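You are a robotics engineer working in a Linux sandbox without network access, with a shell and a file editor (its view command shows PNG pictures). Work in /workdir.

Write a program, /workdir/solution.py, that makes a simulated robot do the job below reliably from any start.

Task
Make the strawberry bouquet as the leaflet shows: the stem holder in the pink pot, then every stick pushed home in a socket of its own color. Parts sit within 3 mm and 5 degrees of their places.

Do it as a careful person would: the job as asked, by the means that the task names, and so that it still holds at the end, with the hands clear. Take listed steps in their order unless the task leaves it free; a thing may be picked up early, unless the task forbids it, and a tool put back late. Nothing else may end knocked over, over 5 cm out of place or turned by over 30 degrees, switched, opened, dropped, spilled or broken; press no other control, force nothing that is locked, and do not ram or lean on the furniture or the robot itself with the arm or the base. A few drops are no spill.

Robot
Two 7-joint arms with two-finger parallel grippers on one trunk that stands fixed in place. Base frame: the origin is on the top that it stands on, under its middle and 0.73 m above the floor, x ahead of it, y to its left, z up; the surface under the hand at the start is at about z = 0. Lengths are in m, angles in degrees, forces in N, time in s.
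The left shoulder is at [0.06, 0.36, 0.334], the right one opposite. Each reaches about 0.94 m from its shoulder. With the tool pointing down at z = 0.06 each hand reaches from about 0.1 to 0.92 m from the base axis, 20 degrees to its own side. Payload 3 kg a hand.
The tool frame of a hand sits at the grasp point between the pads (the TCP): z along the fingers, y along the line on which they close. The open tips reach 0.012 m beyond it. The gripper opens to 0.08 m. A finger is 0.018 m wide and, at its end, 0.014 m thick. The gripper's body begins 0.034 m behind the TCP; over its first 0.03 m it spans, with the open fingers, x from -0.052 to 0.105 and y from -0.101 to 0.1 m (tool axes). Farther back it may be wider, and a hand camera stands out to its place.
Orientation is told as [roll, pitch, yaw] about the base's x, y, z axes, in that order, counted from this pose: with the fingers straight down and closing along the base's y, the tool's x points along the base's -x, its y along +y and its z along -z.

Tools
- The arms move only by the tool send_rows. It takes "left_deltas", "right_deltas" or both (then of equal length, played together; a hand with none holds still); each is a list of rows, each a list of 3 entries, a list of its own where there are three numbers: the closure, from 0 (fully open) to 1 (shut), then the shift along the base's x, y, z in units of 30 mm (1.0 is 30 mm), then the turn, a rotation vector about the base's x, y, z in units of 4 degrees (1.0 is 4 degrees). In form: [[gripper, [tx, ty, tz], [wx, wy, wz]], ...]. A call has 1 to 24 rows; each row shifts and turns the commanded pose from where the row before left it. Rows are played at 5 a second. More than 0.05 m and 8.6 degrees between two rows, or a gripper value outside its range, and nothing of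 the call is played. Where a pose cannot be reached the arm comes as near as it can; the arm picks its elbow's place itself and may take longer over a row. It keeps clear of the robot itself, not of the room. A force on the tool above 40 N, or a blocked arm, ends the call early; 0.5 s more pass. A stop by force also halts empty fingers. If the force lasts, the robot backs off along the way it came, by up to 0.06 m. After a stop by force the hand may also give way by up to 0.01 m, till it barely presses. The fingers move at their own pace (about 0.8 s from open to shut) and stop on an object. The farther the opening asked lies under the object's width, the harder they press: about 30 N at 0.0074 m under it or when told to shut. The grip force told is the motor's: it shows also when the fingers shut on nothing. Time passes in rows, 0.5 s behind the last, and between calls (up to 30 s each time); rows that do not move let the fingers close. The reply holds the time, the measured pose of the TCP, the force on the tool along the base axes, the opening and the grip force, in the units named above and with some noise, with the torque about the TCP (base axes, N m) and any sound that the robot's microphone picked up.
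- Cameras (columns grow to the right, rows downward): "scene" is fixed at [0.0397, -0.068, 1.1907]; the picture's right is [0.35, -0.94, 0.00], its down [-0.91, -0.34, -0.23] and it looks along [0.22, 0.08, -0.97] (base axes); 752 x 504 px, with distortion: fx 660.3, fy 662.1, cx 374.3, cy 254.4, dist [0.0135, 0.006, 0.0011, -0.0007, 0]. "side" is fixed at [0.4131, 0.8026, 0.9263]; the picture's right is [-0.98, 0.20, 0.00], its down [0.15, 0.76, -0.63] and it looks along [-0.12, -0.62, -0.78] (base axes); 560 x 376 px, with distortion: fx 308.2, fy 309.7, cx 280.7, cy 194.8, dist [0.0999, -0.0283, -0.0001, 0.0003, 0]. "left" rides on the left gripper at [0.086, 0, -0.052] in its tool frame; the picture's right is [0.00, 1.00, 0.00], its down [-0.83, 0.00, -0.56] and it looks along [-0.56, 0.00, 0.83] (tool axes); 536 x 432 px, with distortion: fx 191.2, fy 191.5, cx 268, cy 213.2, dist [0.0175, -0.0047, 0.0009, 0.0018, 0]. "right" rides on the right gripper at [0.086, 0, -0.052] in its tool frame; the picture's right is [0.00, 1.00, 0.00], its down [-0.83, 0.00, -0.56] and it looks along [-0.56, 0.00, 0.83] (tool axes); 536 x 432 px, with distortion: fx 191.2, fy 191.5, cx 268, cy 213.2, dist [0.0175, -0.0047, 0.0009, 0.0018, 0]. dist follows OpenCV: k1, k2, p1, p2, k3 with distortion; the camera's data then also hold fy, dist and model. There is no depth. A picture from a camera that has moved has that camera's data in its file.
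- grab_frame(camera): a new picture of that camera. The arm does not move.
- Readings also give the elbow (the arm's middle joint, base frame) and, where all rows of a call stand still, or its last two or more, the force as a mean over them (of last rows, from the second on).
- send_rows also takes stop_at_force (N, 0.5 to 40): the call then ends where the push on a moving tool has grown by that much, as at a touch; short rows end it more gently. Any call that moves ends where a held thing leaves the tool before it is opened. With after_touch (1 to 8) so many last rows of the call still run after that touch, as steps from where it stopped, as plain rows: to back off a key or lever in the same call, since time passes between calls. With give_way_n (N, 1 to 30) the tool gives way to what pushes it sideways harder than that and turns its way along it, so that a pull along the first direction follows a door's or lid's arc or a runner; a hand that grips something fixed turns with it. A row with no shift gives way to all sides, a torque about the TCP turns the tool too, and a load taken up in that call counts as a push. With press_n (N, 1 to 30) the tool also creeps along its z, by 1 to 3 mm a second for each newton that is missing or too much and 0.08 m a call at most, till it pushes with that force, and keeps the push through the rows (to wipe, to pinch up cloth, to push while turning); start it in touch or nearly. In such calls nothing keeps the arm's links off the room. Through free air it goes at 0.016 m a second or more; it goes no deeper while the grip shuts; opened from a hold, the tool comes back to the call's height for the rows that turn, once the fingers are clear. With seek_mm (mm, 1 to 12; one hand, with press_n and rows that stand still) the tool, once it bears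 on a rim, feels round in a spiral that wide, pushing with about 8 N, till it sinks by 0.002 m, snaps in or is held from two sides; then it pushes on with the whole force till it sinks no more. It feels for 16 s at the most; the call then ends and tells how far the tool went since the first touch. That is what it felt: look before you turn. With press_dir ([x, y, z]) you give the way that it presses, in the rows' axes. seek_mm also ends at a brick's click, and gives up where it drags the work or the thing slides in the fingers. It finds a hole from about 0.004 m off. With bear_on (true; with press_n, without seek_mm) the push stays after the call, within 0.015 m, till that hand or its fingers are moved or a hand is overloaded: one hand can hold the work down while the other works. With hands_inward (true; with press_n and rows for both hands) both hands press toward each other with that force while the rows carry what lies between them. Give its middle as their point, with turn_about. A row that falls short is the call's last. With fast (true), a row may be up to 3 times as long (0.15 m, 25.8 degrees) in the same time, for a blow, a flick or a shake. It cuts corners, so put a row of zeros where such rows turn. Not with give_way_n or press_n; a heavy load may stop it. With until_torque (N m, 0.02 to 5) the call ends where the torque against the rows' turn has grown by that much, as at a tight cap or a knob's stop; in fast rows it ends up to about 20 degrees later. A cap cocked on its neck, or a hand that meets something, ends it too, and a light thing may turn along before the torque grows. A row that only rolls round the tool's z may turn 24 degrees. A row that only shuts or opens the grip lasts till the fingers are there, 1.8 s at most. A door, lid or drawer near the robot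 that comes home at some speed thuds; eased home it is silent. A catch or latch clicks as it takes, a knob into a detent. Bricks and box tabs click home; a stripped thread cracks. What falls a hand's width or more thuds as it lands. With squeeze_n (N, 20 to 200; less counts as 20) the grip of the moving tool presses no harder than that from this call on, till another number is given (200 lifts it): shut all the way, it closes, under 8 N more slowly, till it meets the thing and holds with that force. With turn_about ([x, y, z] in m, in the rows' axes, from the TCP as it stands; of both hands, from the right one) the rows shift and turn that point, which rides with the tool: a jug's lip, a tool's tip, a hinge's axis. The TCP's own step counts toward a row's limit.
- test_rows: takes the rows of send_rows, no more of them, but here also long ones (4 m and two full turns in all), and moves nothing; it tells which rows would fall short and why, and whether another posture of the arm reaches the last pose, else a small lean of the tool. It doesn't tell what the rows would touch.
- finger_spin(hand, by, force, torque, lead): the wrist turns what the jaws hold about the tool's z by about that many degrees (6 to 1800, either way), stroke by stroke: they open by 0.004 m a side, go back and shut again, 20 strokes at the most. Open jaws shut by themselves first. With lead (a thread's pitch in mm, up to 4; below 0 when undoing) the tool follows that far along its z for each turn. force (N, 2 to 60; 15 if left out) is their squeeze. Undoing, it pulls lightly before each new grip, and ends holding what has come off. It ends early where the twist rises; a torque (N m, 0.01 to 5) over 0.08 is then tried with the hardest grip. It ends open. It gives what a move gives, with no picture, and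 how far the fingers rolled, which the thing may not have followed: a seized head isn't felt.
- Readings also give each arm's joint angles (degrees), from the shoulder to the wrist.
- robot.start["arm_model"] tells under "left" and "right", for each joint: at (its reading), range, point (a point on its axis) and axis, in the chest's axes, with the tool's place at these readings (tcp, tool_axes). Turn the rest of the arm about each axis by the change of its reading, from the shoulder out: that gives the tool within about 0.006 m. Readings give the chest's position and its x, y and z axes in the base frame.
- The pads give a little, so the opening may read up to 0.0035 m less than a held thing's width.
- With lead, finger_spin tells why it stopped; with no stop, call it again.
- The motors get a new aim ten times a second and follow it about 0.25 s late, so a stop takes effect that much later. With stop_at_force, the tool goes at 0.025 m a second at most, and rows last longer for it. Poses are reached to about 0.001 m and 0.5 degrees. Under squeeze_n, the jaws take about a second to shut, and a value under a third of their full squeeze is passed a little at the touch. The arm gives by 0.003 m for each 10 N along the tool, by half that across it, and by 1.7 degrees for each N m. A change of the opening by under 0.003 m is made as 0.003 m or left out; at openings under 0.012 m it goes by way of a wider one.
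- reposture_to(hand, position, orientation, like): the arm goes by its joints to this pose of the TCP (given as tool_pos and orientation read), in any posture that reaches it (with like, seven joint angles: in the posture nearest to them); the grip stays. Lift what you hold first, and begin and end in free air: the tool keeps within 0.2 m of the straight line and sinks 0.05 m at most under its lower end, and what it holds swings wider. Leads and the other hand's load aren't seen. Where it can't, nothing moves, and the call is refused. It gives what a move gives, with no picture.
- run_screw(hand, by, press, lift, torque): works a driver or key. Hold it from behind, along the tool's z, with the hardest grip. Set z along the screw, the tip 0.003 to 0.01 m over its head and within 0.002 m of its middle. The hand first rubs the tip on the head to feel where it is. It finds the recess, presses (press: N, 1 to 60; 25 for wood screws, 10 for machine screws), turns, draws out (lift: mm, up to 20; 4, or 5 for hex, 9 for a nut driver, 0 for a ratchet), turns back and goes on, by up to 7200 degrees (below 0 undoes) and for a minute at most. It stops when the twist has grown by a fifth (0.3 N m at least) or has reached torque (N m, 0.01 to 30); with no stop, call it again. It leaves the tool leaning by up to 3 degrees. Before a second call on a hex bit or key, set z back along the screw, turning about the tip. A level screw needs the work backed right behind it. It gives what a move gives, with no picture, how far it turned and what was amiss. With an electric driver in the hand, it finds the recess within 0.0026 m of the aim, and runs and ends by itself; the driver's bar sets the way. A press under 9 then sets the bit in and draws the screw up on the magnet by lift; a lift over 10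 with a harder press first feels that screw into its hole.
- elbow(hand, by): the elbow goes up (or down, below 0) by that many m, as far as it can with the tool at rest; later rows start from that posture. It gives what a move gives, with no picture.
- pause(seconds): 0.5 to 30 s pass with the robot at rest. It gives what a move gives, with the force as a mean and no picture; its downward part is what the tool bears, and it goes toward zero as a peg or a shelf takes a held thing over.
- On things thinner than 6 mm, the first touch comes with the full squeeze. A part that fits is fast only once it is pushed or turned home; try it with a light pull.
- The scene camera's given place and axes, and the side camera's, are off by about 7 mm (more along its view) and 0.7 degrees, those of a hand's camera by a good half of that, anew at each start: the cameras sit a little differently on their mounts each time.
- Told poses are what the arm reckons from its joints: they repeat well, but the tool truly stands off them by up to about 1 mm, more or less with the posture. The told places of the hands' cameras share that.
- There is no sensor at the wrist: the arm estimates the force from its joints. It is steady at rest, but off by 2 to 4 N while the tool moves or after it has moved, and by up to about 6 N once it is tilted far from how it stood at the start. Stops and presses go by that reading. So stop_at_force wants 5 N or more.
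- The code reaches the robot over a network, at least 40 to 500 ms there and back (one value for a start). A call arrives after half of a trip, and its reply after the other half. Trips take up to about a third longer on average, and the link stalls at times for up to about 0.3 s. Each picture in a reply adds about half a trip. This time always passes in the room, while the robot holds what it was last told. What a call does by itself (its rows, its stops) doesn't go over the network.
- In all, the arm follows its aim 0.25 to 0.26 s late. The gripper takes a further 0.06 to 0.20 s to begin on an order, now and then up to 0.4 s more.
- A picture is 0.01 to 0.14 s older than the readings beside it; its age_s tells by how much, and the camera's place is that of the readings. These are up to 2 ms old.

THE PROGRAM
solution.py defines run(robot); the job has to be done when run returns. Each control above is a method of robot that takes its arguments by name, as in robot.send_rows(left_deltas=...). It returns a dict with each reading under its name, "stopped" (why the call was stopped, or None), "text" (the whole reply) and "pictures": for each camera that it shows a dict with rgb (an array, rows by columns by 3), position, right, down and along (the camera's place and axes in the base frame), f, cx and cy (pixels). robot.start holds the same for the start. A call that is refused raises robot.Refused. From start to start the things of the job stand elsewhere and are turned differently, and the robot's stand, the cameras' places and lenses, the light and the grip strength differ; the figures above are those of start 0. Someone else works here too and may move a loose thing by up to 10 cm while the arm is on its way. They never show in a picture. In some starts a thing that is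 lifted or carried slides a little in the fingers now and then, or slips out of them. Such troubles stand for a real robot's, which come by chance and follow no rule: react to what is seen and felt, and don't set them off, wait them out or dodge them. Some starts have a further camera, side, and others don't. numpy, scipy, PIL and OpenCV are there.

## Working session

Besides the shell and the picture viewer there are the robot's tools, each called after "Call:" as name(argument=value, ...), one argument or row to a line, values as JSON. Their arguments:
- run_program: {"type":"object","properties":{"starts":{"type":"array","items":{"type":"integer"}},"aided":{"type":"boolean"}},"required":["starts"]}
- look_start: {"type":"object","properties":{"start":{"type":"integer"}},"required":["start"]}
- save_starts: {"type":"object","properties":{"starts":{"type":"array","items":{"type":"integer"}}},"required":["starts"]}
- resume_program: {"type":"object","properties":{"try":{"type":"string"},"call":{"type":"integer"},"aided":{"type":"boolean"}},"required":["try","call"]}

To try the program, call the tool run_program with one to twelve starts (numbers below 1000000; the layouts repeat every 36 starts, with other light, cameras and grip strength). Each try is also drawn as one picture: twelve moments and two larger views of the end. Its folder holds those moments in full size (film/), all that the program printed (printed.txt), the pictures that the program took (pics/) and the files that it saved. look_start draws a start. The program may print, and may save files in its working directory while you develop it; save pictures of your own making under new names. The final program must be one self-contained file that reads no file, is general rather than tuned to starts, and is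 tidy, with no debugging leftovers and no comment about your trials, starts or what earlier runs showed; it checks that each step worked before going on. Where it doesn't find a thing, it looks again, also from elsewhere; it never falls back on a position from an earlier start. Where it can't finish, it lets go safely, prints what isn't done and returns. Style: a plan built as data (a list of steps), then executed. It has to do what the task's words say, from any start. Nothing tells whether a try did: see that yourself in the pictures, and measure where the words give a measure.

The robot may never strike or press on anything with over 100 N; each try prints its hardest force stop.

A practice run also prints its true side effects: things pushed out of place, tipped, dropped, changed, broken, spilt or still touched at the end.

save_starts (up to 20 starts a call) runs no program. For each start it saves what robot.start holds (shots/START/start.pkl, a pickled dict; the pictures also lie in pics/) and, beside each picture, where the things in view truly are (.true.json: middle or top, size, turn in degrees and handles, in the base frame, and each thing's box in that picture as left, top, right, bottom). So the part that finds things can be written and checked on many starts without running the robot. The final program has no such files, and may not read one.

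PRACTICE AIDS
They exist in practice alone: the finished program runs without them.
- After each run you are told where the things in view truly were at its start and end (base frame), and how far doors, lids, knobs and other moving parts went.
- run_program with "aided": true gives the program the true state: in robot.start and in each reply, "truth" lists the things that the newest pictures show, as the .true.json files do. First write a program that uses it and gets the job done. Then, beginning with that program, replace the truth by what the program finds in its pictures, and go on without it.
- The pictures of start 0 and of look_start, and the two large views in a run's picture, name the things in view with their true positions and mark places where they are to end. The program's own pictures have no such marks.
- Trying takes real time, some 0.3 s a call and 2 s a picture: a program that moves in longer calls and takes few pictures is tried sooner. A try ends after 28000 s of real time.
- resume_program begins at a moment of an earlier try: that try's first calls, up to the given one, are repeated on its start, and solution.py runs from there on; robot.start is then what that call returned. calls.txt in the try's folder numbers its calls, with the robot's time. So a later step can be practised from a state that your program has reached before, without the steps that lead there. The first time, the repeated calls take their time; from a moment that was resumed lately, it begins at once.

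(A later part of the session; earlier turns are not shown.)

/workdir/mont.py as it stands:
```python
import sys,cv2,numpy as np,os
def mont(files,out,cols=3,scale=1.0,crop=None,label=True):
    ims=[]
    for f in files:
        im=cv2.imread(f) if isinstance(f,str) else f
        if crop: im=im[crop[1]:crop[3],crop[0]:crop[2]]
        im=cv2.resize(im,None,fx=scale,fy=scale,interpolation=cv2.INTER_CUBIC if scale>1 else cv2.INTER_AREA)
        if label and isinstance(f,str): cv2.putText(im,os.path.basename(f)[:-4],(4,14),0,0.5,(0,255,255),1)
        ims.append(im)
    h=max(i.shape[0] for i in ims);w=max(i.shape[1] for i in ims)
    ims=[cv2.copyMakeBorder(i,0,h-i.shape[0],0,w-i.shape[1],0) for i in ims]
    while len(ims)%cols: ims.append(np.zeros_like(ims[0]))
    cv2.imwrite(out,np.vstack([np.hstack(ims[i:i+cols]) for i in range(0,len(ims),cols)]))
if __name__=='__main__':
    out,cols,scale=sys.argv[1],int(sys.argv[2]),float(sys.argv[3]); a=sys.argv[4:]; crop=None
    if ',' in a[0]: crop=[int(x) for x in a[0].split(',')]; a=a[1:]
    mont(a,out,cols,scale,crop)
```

```bash
cd /workdir && cat src/e_find.py && cat dev/rec.py && sed -n 1,200p dev/hook.py | head -150
```

```text
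# ---------------------------------------------------------------------------- finding the things

CELL = 4 * MM
TABLE_WIDTH = 1.24
FLOOR_PLAN = np.stack(np.meshgrid(np.arange(0, 0.9, CELL), np.arange(-0.9, 0.9, CELL), [0], indexing="ij"), -1)[:, :, 0]


def layer(views, height, colours, masks=None, plan=FLOOR_PLAN):
    """A map of how much the views agree on each of the colours at this height."""
    shades = [SHADE[colour] for colour in colours]
    return fuse(views, plan + EZ * height, lambda view, pixels: view.colours(pixels, shades), masks).astype(np.float32)


def contrast(image, inside, outside):
    """The image's mean over one stencil less its mean over another, at every place."""
    return cv2.filter2D(image, -1, (inside / inside.sum() - outside / outside.sum()).astype(np.float32),
                        borderType=cv2.BORDER_CONSTANT)


def match(image, stencils, reach, yaws, allowed):
    """Where, and how turned, stencils(x, y) give the most contrast: (contrast, frame)."""
    cells = np.arange(-int(reach / CELL), int(reach / CELL) + 1) * CELL
    x, y = np.meshgrid(cells, cells, indexing="ij")
    best = (-1, None)
    for yaw in yaws:
        scores = contrast(image, *stencils(x * np.cos(yaw) + y * np.sin(yaw), y * np.cos(yaw) - x * np.sin(yaw))) * allowed
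        cell = np.unravel_index(np.argmax(scores), scores.shape)
        if scores[cell] > best[0]:
            best = (scores[cell], pose(FLOOR_PLAN[cell], spin(2, yaw)))
    return best


def band(x, y, inner, outer):
    return (np.hypot(x, y) >= inner) & (np.hypot(x, y) < outer)


def green_extent(views):
    """How far the table's green is seen to reach: (right, left, front)."""
    green, xs, ys = np.minimum(layer(views, 0, ["table"])[..., 0], 0.4), FLOOR_PLAN[:, 0, 0], FLOOR_PLAN[0, :, 1]
    ahead, aside = (ndimage.gaussian_filter1d(green.mean(axis), 2, order=1) for axis in (1, 0))
    front = xs[np.argmin(ahead * (xs > 0.55))]
    left = ys[np.argmin(aside - np.interp(ys - TABLE_WIDTH, ys, aside, 0))]
    return left - TABLE_WIDTH, left, front


class Table:
    """What is known of the table: the walls to its right and front, and the things on it."""

    def __init__(self, right, left, front):
        self.right, self.left, self.front = right, left, front
        self.pot = self.holder = self.leaflet = None
        self.racks, self.sticks = [], []
        self.middle = np.array([front - 0.745, left - 0.583, 0])  # where the robot's base would stand in front of it
        # The next workplace, to the left, has a tray and a leaflet of its own.
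        self.next_door = [make_block(pose([front - 0.505, left + 0.125, 0]), (0.29, 0.22)),
                          make_leaflet(pose([front - 0.228, left + 0.265, 0]))]

    def inside(self, points, margin=0.0):
        return (points[..., 1] > self.right + margin) & (points[..., 1] < self.left - margin) & (points[..., 0] < self.front - margin)

    def fixed_gap(self, points):
        return np.min([points[..., 2], points[..., 1] - self.right, self.front - points[..., 0]], 0)

    def things(self, *ignored):
        every = [self.pot, self.holder, self.leaflet, *self.racks, *self.sticks, *self.next_door]
        return [thing for thing in every if thing and thing not in ignored]

    def obstacles(self, *ignored):
        return np.vstack([thing.balls() for thing in self.things(*ignored)])

    def unseen(self):
        """A roof over the room that things may take up wherever they stand."""
        foot = self.front - 0.275
        roof = grid(span(0.22, foot - 0.05, 0.02), span(self.right + 0.1, self.left, 0.02), [0.155])
        slope = grid(span(foot, self.front - 0.09, 0.015), span(self.right + 0.2, self.left - 0.2, 0.02), [0])
        bouquet = [stick.position + rings([(0.04, 0.01), (0.08, 0.01)], 16) for stick in self.sticks if stick.socket is not None]
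        return balls(np.vstack([roof, slope + np.outer(slope[:, 0] - foot, 1.5 * EZ)] + bouquet), 0.01)

    @property
    def seated(self):
        return (self.holder is not None and norm((self.holder.position - self.pot.position)[:2]) < 8 * MM
                and abs(self.holder.position[2] - HOLDER_SEAT) < 3 * MM)

    def free_sockets(self, kind):
        taken = [stick.socket for stick in self.sticks]
        return [socket for socket, (wanted, _) in enumerate(SOCKETS) if wanted is kind and socket not in taken]

    def planted(self, kind):
        return kind.count - len(self.free_sockets(kind))

    def waiting(self, kind=None):
        return [stick for stick in self.sticks if stick.socket is None and kind in (None, stick.kind)]

    def bouquet(self, kinds):
        """The sticks of these kinds as they will stand."""
        return [Stick(kind, self.home(socket, SOCKET_PLAY), socket=socket)
                for socket, (kind, _) in enumerate(SOCKETS) if kind in kinds]

    def remove(self, thing):
        if thing is self.holder:
            self.holder = None
        else:
            self.sticks.remove(thing)

    def home(self, socket, sag=0.0):
        return home_in(self.holder, socket, sag)


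def find_furniture(table, views):
    """The pot, the racks and the leaflet."""
    on_table = table.inside(FLOOR_PLAN)
    radius, height = POT_RIM
    score, frame = match(layer(views, height, ["pink"])[..., 0], lambda x, y: (
        band(x, y, radius - 10 * MM, radius), band(x, y, radius + 4 * MM, radius + 14 * MM)), 0.09, [0], on_table)
    if score < 0.12:
        raise Setback("the pot is not in sight")
    table.pot = make_pot(frame)

    wood = layer(views, RACK_HEIGHT, ["wood"])[..., 0]
    for holes in RACK_HOLES:
        def block(x, y):
            beyond = np.maximum(np.abs(x) - holes[0] * RACK_PITCH / 2, np.abs(y) - holes[1] * RACK_PITCH / 2)
            return beyond < 0, (beyond > 0) & (beyond < 0.02)
        score, frame = match(wood, block, 0.17, np.arange(-90, 90, 3) * DEG, on_table)
        if score < 0.25:
            raise Setback("a rack is not in sight")
        table.racks.append(make_block(frame, np.array(holes) * RACK_PITCH))

    def foot(x, y):
        beyond = np.abs(y) - LEAFLET_WIDTH / 2
        return ((x > -0.008) & (x < 0) & (beyond < 0)) | ((np.abs(x) < 0.02) & (beyond > 0) & (beyond < 0.04)), \
            (x > 0) & (x < 0.03) & (beyond < 0)
    score, frame = match(layer(views, 0, ["table"])[..., 0], foot, 0.26, np.arange(-40, 41, 2) * DEG,
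                         table.inside(FLOOR_PLAN, 0.08) & (FLOOR_PLAN[..., 0] > 0.3))
    if score < 0.3:
        raise Setback("the leaflet is not in sight")
    table.leaflet = make_leaflet(frame)


def find_holder(table, views, needed):
    """The holder, on the table or in the pot."""
    _, frame = match(layer(views, 5 * MM, ["leaf"])[..., 0], lambda x, y: (
        band(x, y, 0, HOLDER_RADIUS), band(x, y, HOLDER_RADIUS, 0.07)), 0.075, [0], table.inside(FLOOR_PLAN))
    spots = np.vstack([place(mouth, np.outer([-4 * MM, -14 * MM], EZ)) for _, mouth in SOCKETS])
    shades = np.repeat([SHADE[kind.socket_colour] for kind, _ in SOCKETS], 2)
    x, y, yaw = grid(span(-6, 6, 3) * MM, span(-6, 6, 3) * MM, np.arange(-45, 45, 2) * DEG).T
    frames = np.vstack([pose(middle + np.outer(x, EX) + np.outer(y, EY), spin(2, yaw))
                        for middle in (frame[:3, 3], table.pot.position + EZ * HOLDER_SEAT)])
    votes = fuse(views, place(frames, spots), View.colours)
    scores = votes[:, np.arange(len(spots)), shades].mean(1)
    if scores.max() < needed:
        raise Setback("the stem holder is not in sight")
    table.holder = make_holder(frames[np.argmax(scores)])


class StickSearch:
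    """Finds the sticks one by one, the surest first; what is explained no longer counts as evidence."""

    def __init__(self, table, views, in_hand):
        self.table, self.views, self.in_hand = table, views, in_hand
        self.masks = [view.open.copy() for view in views]
        self.explain(table.pot.position + rings([POT_RIM, (0.05, 0)]))
        for thing in filter(None, [table.leaflet, table.holder] + table.next_door):
            for solid in thing.solids:
                if solid.colour != "leaf":
                    self.explain(place(thing.frame, solid.points))

    def explain(self, points):
        for view, mask in zip(self.views, self.masks):
            view.paint(mask, points, 1)

    def missing(self, kind):
        return kind.count - sum(thing.kind is kind for thing in self.table.sticks + self.in_hand)

    def head_votes(self, sticks):
        """How much of each stick's head shows in its colour."""
        spots = np.array([place(stick.frame, stick.core) for stick in sticks])
        votes = fuse(self.views, spots, View.colours, self.masks)
        return votes[np.arange(len(sticks)), :, [SHADE[stick.kind.colour] for stick in sticks]].mean(1)

    def shaft_votes(self, kind, head, axes):
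        """How much a shaft shows behind the head, for each direction."""
        spots = head - axes[:, None] * span(28 * MM, kind.length - 4 * MM, 8 * MM)[:, None]
        votes = fuse(nearest_views(self.views, head), spots, View.lines)
        return np.sort(votes, 1)[:, :int(0.85 * votes.shape[1])].mean(1)

    def settle(self, stick):
        """The guess, turned and fitted to the pictures."""
        if stick.kind.flat:
            turned = [Stick(stick.kind, stick.frame @ pose(axes=spin(2, roll)), stick.racked, stick.socket)
                      for roll in np.arange(0, 180, 10) * DEG]
            stick = turned[np.argmax(self.head_votes(turned))]
        fit([stick], nearest_views(self.views, stick.position), (4, 2.5, 1.5))
        return stick

    def standing_guesses(self):
        guesses = [Stick(kind, self.table.home(socket), socket=socket)
                   for socket, (kind, _) in enumerate(SOCKETS) if self.table.seated]
        for rack, holes in zip(self.table.racks, RACK_HOLES):
            feet = grid(*[(np.arange(count) - (count - 1) / 2) * RACK_PITCH for count in holes], [RACK_FLOOR])
            guesses += [Stick(kind, rack.frame @ pose(foot + EZ * kind.length), racked=True)
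                        for foot in feet for kind in KINDS]
        return [self.settle(stick) for stick, vote in zip(guesses, self.head_votes(guesses)) if vote > 0.12]

    def loose_guesses(self):
        table, count = self.table, 6000
        near_table = (FLOOR_PLAN[0, :, 1] > table.right) & (FLOOR_PLAN[0, :, 1] < table.left + 0.15)
        plan = FLOOR_PLAN[FLOOR_PLAN[:, 0, 0] < table.front][:, near_table]
        heights = np.arange(6, 120, 8) * MM
        axes = heading(np.arange(count) * np.pi * (3 - 5 ** 0.5), np.arcsin(np.linspace(-0.65, 1, count)))
        x, y = np.meshgrid(*[np.arange(-8, 9) * CELL] * 2)
        kinds = [kind for kind in KINDS if self.missing(kind)]
        maps = [layer(self.views, height, [kind.colour for kind in kinds], self.masks, plan) for height in heights if kinds]
        for index, kind in enumerate(kinds):
            scores = np.array([contrast(one[..., index], band(x, y, 0, 14 * MM), band(x, y, 0.022, 0.032))
                               + cv2.blur(one[..., index], (5, 5)) for one in maps]) / 2
            peaks = np.argwhere((scores == ndimage.maximum_filter(scores, (5, 7, 7))) & (scores > 0.15))
            for level, row, column in sorted(peaks, key=lambda peak: -scores[tuple(peak)])[:self.missing(kind) + 4]:
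                head = plan[row, column] + EZ * heights[level]
                possible = axes[head[2] - axes[:, 2] * kind.length > -6 * MM]
                votes, tried = self.shaft_votes(kind, head, possible), []
                enough = 0.7 * votes.max()
                while len(tried) < 4 and votes.max() > enough:
                    axis = possible[np.argmax(votes)]
                    votes[possible @ axis > np.cos(12 * DEG)] = 0
                    tried.append(self.settle(Stick(kind, pose(head, axes_from(axis)))))
                yield from tried

    def take_best(self, guesses, needed, wanted=lambda stick: True):
        """Takes over the guesses that the pictures bear out well enough."""
        sharp = {stick: 1 if stick.standing else np.sqrt(support(stick, nearest_views(self.views, stick.position)).prod())
                 for stick in guesses}
        while guesses := [stick for stick in guesses if self.missing(stick.kind) and wanted(stick)
                          and all(norm(stick.position - found.position) > 0.018 for found in self.table.sticks)]:
            scores = self.head_votes(guesses) * [sharp[stick] for stick in guesses]
            if scores.max() < needed:
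                return
            best = guesses[np.argmax(scores)]
            self.table.sticks.append(best)
            self.explain(place(best.frame, best.solids[0].points))

    def run(self, earlier):
        """It takes less to believe in as many planted sticks as the earlier table had."""
        standing = self.standing_guesses()
        self.take_best(standing, 0.45)
        self.take_best(standing, 0.15, lambda stick: not stick.racked and self.table.planted(stick.kind) < earlier.planted(stick.kind))
        self.take_best(list(self.loose_guesses()), 0.12)


def read_table(views, in_hand, earlier):
    """A model of the table from the pictures of a survey; the cameras are trued up on the way."""
    table = Table(*green_extent(views))
    cameras = list({view.camera: None for view in views})
    find_furniture(table, views)
    things = [table.pot, table.leaflet] + table.racks
    fit(things, views, (7, 5, 3, 2), things + cameras)
    if all(thing.kind for thing in in_hand):
        find_holder(table, views, 0.07 if earlier.planted(KINDS[1]) else 0.15)  # planted sticks hide much of it
        fit([table.holder], views, (3, 2, 1.5))
    StickSearch(table, views, in_hand).run(earlier)
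    found = table.things(*table.next_door)
    fit(found, views, (2, 1.5), found + cameras + [view.wobble for view in views])
    return table


exec(open('/workdir/dev/env.py').read())
def rec(run): 
    d=glob.glob(f'/workdir/runs/{run}')[0]; R=pickle.load(open(d+'/rec.pkl','rb')); R['dir']=d; return R
KBY={k.colour:k for k in KINDS}
def pic(R,i):
    if 'P' not in R:
        R['P']=[None]+[next(iter(rep['pictures'].items())) for c,kw,rep in R['calls'] if c=='grab_frame']
        R['F']=[None]+[f for f in sorted(glob.glob(R['dir']+'/pics/*.png'),key=lambda f:int(f.split('/')[-1].split('_')[0])) if not f.split('/')[-1].startswith('000')]
    p=dict(R['P'][i][1]); p['rgb']=cv2.imread(R['F'][i])[...,::-1].copy(); return p
def mkview(R,d):
    c=Camera(); c.frame=d['cam']; c.green=d['green']; p=pic(R,d['pic']); v=View(p,c); v.told=d['told']; v.shaded=d.get('shaded',False); v.open=cv2.imdecode(d['open'],0).astype('f4'); v.rgb=cv2.undistort(p['rgb'],v.lens,np.array(p['dist'])); v.pic=d['pic']; return v
def mkthing(d):
    t=make_holder(d['frame']) if d['name']=='holder' else make_pot(d['frame']) if d['name']=='pot' else Stick(KBY[d['name']],d['frame'],d['racked'],d['socket'])
    t.hinge=d['hinge']; t.leeway=d['leeway']; return t
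def events(R,what,pics=None): return [e for e in R['events'] if e['what']==what and (pics is None or e['views'][-1]['pic'] in pics)]
def show(R,e,size=110,scale=3,gain=1.3,which='after'):
    v=mkview(R,e['views'][-1]); t=mkthing(e[which]); im=draw(v,[t],scale,gain=gain)
    px=v.project(t.balls()[:,:3])[0].clip(0,[535,431]); c=((px.min(0)+px.max(0))/2).clip(size,[536-size,432-size]).astype(int)
    im=im[(c[1]-size)*scale:(c[1]+size)*scale,(c[0]-size)*scale:(c[0]+size)*scale].copy(); cv2.putText(im,'%s#%d'%(e['what'],v.pic),(4,16),0,.6,(0,255,255),2); return im
def table_of(e):
    T=Table(*e['walls']); T.pot=make_pot(e['pot']); T.holder=make_holder(e['holder']) if e['holder'] is not None else None; T.leaflet=make_leaflet(e['leaflet'])
    T.racks=[make_block(f,np.array(h)*RACK_PITCH) for f,h in zip(e['racks'],RACK_HOLES)]; T.sticks=[Stick(KINDS[i],f,r,s) for i,f,r,s in e['sticks']]; return T
def readings(R,n):
    return next(rep for c,kw,rep in R['calls'][:n][::-1] if c!='grab_frame')
class _Replay:
    class Refused(Exception): pass
    def __init__(s,R): s.R=R; s.start=R['start']
    def grab_frame(s,camera): return dict(pictures={camera:pic(s.R,s.n)})
def survey_of(R,e,fresh=False):
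    """the views of a recorded survey, the held things and the table before it"""
    P=_Replay(R); W=Job(P); n=0; V=[]
    S=events(R,'survey'); i=[x['calls'] for x in S].index(e['calls'])
    if i and not fresh:
        for h in HANDS: W.cameras[h].frame,W.cameras[h].green=S[i-1]['cams'][h]
    for h,d in zip(HANDS,e['held']):
        if d: W.hands[h].held=mkthing(d)
    for c,kw,rep in R['calls'][:e['calls']]:
        if c!='grab_frame': W.readings=rep; continue
        n+=1
        if n>=e['pics'][0]:
            P.n=n; v=W.look(W.hands[kw['camera']]); v.paint_balls(v.open,v.bodies,MM); p=pic(R,n); v.rgb=cv2.undistort(p['rgb'],v.lens,np.array(p['dist'])); v.pic=n; v.truth=rep.get('truth'); V.append(v)
    return V,[h.held for h in W.hands.values() if h.held]


# ======== development hook (not part of the final program)
import pickle as _pk, time as _tm, traceback as _tb
_run = run
_L = dict(calls=[], events=[], pics=0, truth=None, t=0)
def _say(*a): print('%d' % _L['t'], *a, flush=True)
def _r(v, n=1): return str((np.round(np.asarray(v, float), n) + 0).tolist()).replace(' ', '').replace('0.', '.' if n > 1 else '0.')
class _Rec:
    def __init__(s, robot): s._robot = robot; s.start = robot.start; s.Refused = robot.Refused
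    def __getattr__(s, name):
        def f(**kw):
            r = getattr(s._robot, name)(**kw)
            keep = {k: v for k, v in r.items() if k != 'pictures'}
            if name == 'grab_frame':
                _L['pics'] += 1; _L['truth'] = r.get('truth')
                keep['pictures'] = {c: {k: v for k, v in p.items() if k != 'rgb'} for c, p in r['pictures'].items()}
            _L['t'] = r.get('time_s', _L['t']); _L['calls'].append((name, kw, keep))
            return r
        return f
def _true(thing, frame=None):
    if not _L['truth']: return ''
    t = thing.at(thing.frame if frame is None else frame)
    if t.kind:
        c = [x for x in _L['truth'] if x['name'].startswith(t.kind.name)]
        if not c: return 'true ?'
        d = [t.tip + t.axis * x['size'][2] / 2 - x['centre'] for x in c]; i = int(np.argmin(norm(np.array(d))))
        return 'err %s tilt %.0f' % (_r(d[i] * 1e3), np.degrees(np.arccos(t.axis[2])) - c[i]['tilt']) if norm(d[i]) < .05 else 'true ?'
    c = [x for x in _L['truth'] if x['name'] == ('stem holder' if len(t.solids) > 1 else 'pink pot')]
    return 'err %s' % _r((t.position + t.axis * c[0]['size'][2] / 2 - c[0]['centre']) * 1e3) if c else 'true ?'
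def _name(t): return t.kind.colour if t.kind else 'holder' if len(t.solids) > 1 else 'pot'
def _thing(t): return dict(name=_name(t), frame=t.frame, hinge=t.hinge, leeway=t.leeway, racked=getattr(t, 'racked', 0), socket=getattr(t, 'socket', None))
def _view(v): return dict(pic=v.pic, told=v.told, cam=v.camera.frame, green=v.green, shaded=v.shaded, wobble=v.wobble.frame, open=cv2.imencode('.png', (v.open > .5).astype('u1'))[1])
def _wrap(cls, name):
    def deco(g):
        f = getattr(cls, name); setattr(cls, name, lambda self, *a, **k: g(f, self, *a, **k))
    return deco
@_wrap(Workplace, 'look')
def _(f, s, *a, **k):
    v = f(s, *a, **k); v.pic = _L['pics']; v.green = v.camera.green; return v
def _ev(t, v): return 'ev %.2f %s' % (evidence(t, v), _r([*support(t, [v], .5), coloured(t, v)] if t.kind else [], 2))
@_wrap(Workplace, 'call')
def _(f, s, c, **k):
    r = f(s, c, **k)
    if r and 'force' not in r: _say('   stop:', r[:150]); _L['events'].append(dict(what='stop', call=c, args=k, calls=len(_L['calls']), text=r))
    return r
@_wrap(Workplace, 'survey')
def _(f, s):
    n = _L['pics']
    try: f(s)
    except Setback: raise
    except Exception: print('BUG', _tb.format_exc()); raise
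    T = s.table
    _say('SURVEY pics %d-%d' % (n + 1, _L['pics']), 'sticks', len(T.sticks), 'loose', sum(not x.standing for x in T.sticks), 'planted', sum(x.socket is not None for x in T.sticks), 'seated', T.seated)
    _L['events'].append(dict(what='survey', pics=(n + 1, _L['pics']), calls=len(_L['calls']), cams={h: (s.cameras[h].frame, s.cameras[h].green) for h in HANDS}, held=[h.held and _thing(h.held) for h in s.hands.values()], walls=(T.right, T.left, T.front), pot=T.pot.frame, holder=T.holder and T.holder.frame, racks=[r.frame for r in T.racks], leaflet=T.leaflet.frame, sticks=[(KINDS.index(x.kind), x.frame, x.racked, x.socket) for x in T.sticks]))
@_wrap(Workplace, 'spot')
def _(f, s, t, view, *g, **k):
    if 'play' in k: return f(s, t, view, *g, **k)
    b = t.at(g[0][0]) if g else t; r = f(s, t, view, *g, **k); x = r or b; V = s.shown(t, view, x)
    _say('    see#%d' % view.pic, _name(t), '' if r else 'NOT SEEN', _ev(x, V), 'd', _r((x.position - b.position) * 1e3), '%.0fdeg' % (angle_between(x.axis, b.axis) / DEG), _true(x))
    _L['events'].append(dict(what='find', before=_thing(b), after=_thing(x), ok=bool(r), views=[_view(V)], truth=_L['truth'])); return r
@_wrap(Workplace, 'stands')
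def _(f, s, t, view):
    b = t.at(t.frame); V = s.shown(t, view); r = f(s, t, view)
    _say('    stands#%d' % view.pic, r, _ev(t, V), 'lean %.1f' % (angle_between(t.axis, b.axis) / DEG), 'roll %.1f' % ((offset(s.table.home(t.socket), t.frame)[1] @ t.axis / DEG + 90) % 180 - 90) if t.kind.flat else '', _true(t))
    _L['events'].append(dict(what='find', before=_thing(b), after=_thing(t), ok=bool(r), views=[_view(V)], truth=_L['truth'])); return r
@_wrap(Workplace, 'refit_hold')
def _(f, s, h, view, re, *g):
    b = h.held; tool = h.tool; t, V = f(s, h, view, re, *g)
    _say('    hold#%d' % view.pic, 'was %.2f' % evidence(b, V), _ev(t, V), *(('at', _r(t.position * 1e3), 'tip', _r(t.tip * 1e3 if t.kind else t.axis * 57), _true(t, tool @ t.frame)) if len(re) > 3 else ()), *(('dtip', _r((t.tip - b.tip) * 1e3), 'TIP' if shows_tip(V, t) else '') if t.kind else ()))
    _L['events'].append(dict(what='hold', before=_thing(b), after=_thing(t), views=[_view(V)], tool=tool, truth=_L['truth'])); return t, V
@_wrap(Workplace, 'look_across')
def _(f, s, h):
    v = _L['across'] = f(s, h); return v
@_wrap(Workplace, 'find_load')
def _(f, s, h):
    b = h.load; r = f(s, h); x = h.load; v = _L.pop('across')
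    if v is None: _say('    across: no viewpoint'); return r
    V = s.shown(h.held, v, x); d = (invert(h.tool) @ v.frame)[:3, 3]
    _say('    across#%d' % v.pic, _name(x), '' if r else 'NOT SEEN', 'ev %.2f' % evidence(x, V, .1), _r([*support(x, [V], .1), coloured(x, V)], 2), 'd', _r((x.position - b.position) @ h.tool[:3, :3] * 1e3), '%.0fdeg' % (angle_between(x.axis, b.axis) / DEG), 'eye', _r(d, 2), _true(x))
    _L['events'].append(dict(what='across', before=_thing(b), after=_thing(x), ok=bool(r), views=[_view(V)], hand=h.name, tool=h.tool, calls=len(_L['calls']), truth=_L['truth'])); return r
@_wrap(Job, 'take_aim')
def _(f, s, w, far):
    r = f(s, w, far); m = r[0].frame @ SOCKETS[w.socket][1]; d = w.hand.load.tip - m[:3, 3]; x = unit(across(w.hand.tool[:3, 0], m[:3, 2]))
    if not far: _say('    off', _r(np.array([d @ x, d @ np.cross(m[:3, 2], x), d @ m[:3, 2]]) * 1e3), 'ang %.1f' % (angle_between(w.hand.load.axis, m[:3, 2]) / DEG))
    return r
@_wrap(Job, 'ease')
def _(f, s, h, goal, *a, **k):
    r = f(s, h, goal, *a, **k)
    if r: _say('    touch short %.1f' % (r * 1e3))
    return r
def _grasp(what, w, t): _say(what, w.hand.name, _name(t), _r(t.position, 3), 'set', _r(w.grasp.settings / GRASP_UNITS, 0).replace('.0', ''), 'cost %.1f' % w.cost, 'exit', w.exit and len(w.exit), 'call', len(_L['calls']))
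@_wrap(Job, 'pick')
def _(f, s, w):
    _grasp('  PICK', w, w.thing); return f(s, w)
@_wrap(Job, 'go_in')
def _(f, s, w, seen):
    if not w.exit: _grasp('  TAKE', w, w.thing)
    return f(s, w, seen)
@_wrap(Job, 'shut')
def _(f, s, w, *a):
    r = f(s, w, *a); _say('    shut %.1f of %.1f' % (w.hand.opening * 1e3, w.grasp.width * 1e3), 'grips', s.readings['left_grip_force'], s.readings['right_grip_force']); return r
@_wrap(Job, 'drag')
def _(f, s, w):
    _say('DRAG', w.hand.name, _name(w.thing), _r(w.thing.position, 3), 'by', _r(w.exit[0], 3), 'z', _r(w.tool[:3, 2], 2), 'cost %.1f' % w.cost, 'call', len(_L['calls'])); return f(s, w)
@_wrap(Planner, 'draw_pot')
def _(f, s, *a):
    w = f(s, *a)
    if w: _say('DRAW', w.hand.name, _r(w.thing.position, 3), 'by', _r(w.exit[0], 3), 'at', _r(w.tool[:3, 3] - w.thing.position, 3), 'cost %.1f' % w.cost, 'call', len(_L['calls']))
    return w
@_wrap(Job, 'insert')
def _(f, s, w):
    _say('  INSERT', w.hand.name, w.socket, 'cost %.1f' % w.cost, 'call', len(_L['calls'])); return f(s, w)
@_wrap(Job, 'leave_standing')
def _(f, s, h, t):
    if h.held: _L['events'].append(dict(what='release', hand=h.name, thing=_thing(h.load)))
    else: _say('    REGRIP %.1f' % (h.opening * 1e3))
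    return f(s, h, t)
@_wrap(Job, 'set_down')
def _(f, s, w, t):
    _say('  SET DOWN', _r(t[:3, 3], 3), 'call', len(_L['calls'])); return f(s, w, t)
@_wrap(Job, 'release')
def _(f, s, h, *a):
    if h.held: _L['events'].append(dict(what='release', hand=h.name, thing=_thing(h.load)))
    return f(s, h, *a)
_wt = work_through
def work_through(*a):
    try: return _wt(*a)
    except Setback: raise
    except Exception: print('BUG', _tb.format_exc()); raise
def run(robot):
    import sys, io
    out, t0 = sys.stdout, _tm.process_time()
    sys.stdout = log = open('log.txt', 'w')
    try: _run(_Rec(robot))
    except Exception: print(_tb.format_exc())
    finally: sys.stdout = out
    log.close(); text = open('log.txt').read()
    _pk.dump(dict(start={k: v for k, v in robot.start.items()}, **_L), open('rec.pkl', 'wb'))
    lines = text.splitlines()
    print('\n'.join(l[:110] for l in lines if l[:1].isalpha())[-300:]); print('t %.0f cpu %.0f calls %d pics %d mem %d' % (_L['t'], _tm.process_time() - t0, len(_L['calls']), _L['pics'], __import__('resource').getrusage(0).ru_maxrss / 1024))
```

```bash
cd /workdir && cat dev/p.py && python3 dev/p.py 035_start149 164 165 166 167 168 169 170 171 172 173 174 175 176 177
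```

```text
exec(open('dev/rec.py').read())
R=rec(sys.argv[1]); pic(R,1)
ims=[]
for i in map(int,sys.argv[2:]):
    im=cv2.imread(R['F'][i]); cv2.putText(im,'#%d %s'%(i,R['F'][i].split('/')[-1]),(4,16),0,.6,(0,255,255),2); ims.append(im)
from mont import mont
mont(ims,'v/a.png',3 if len(ims)>4 else 2,1.0)
```

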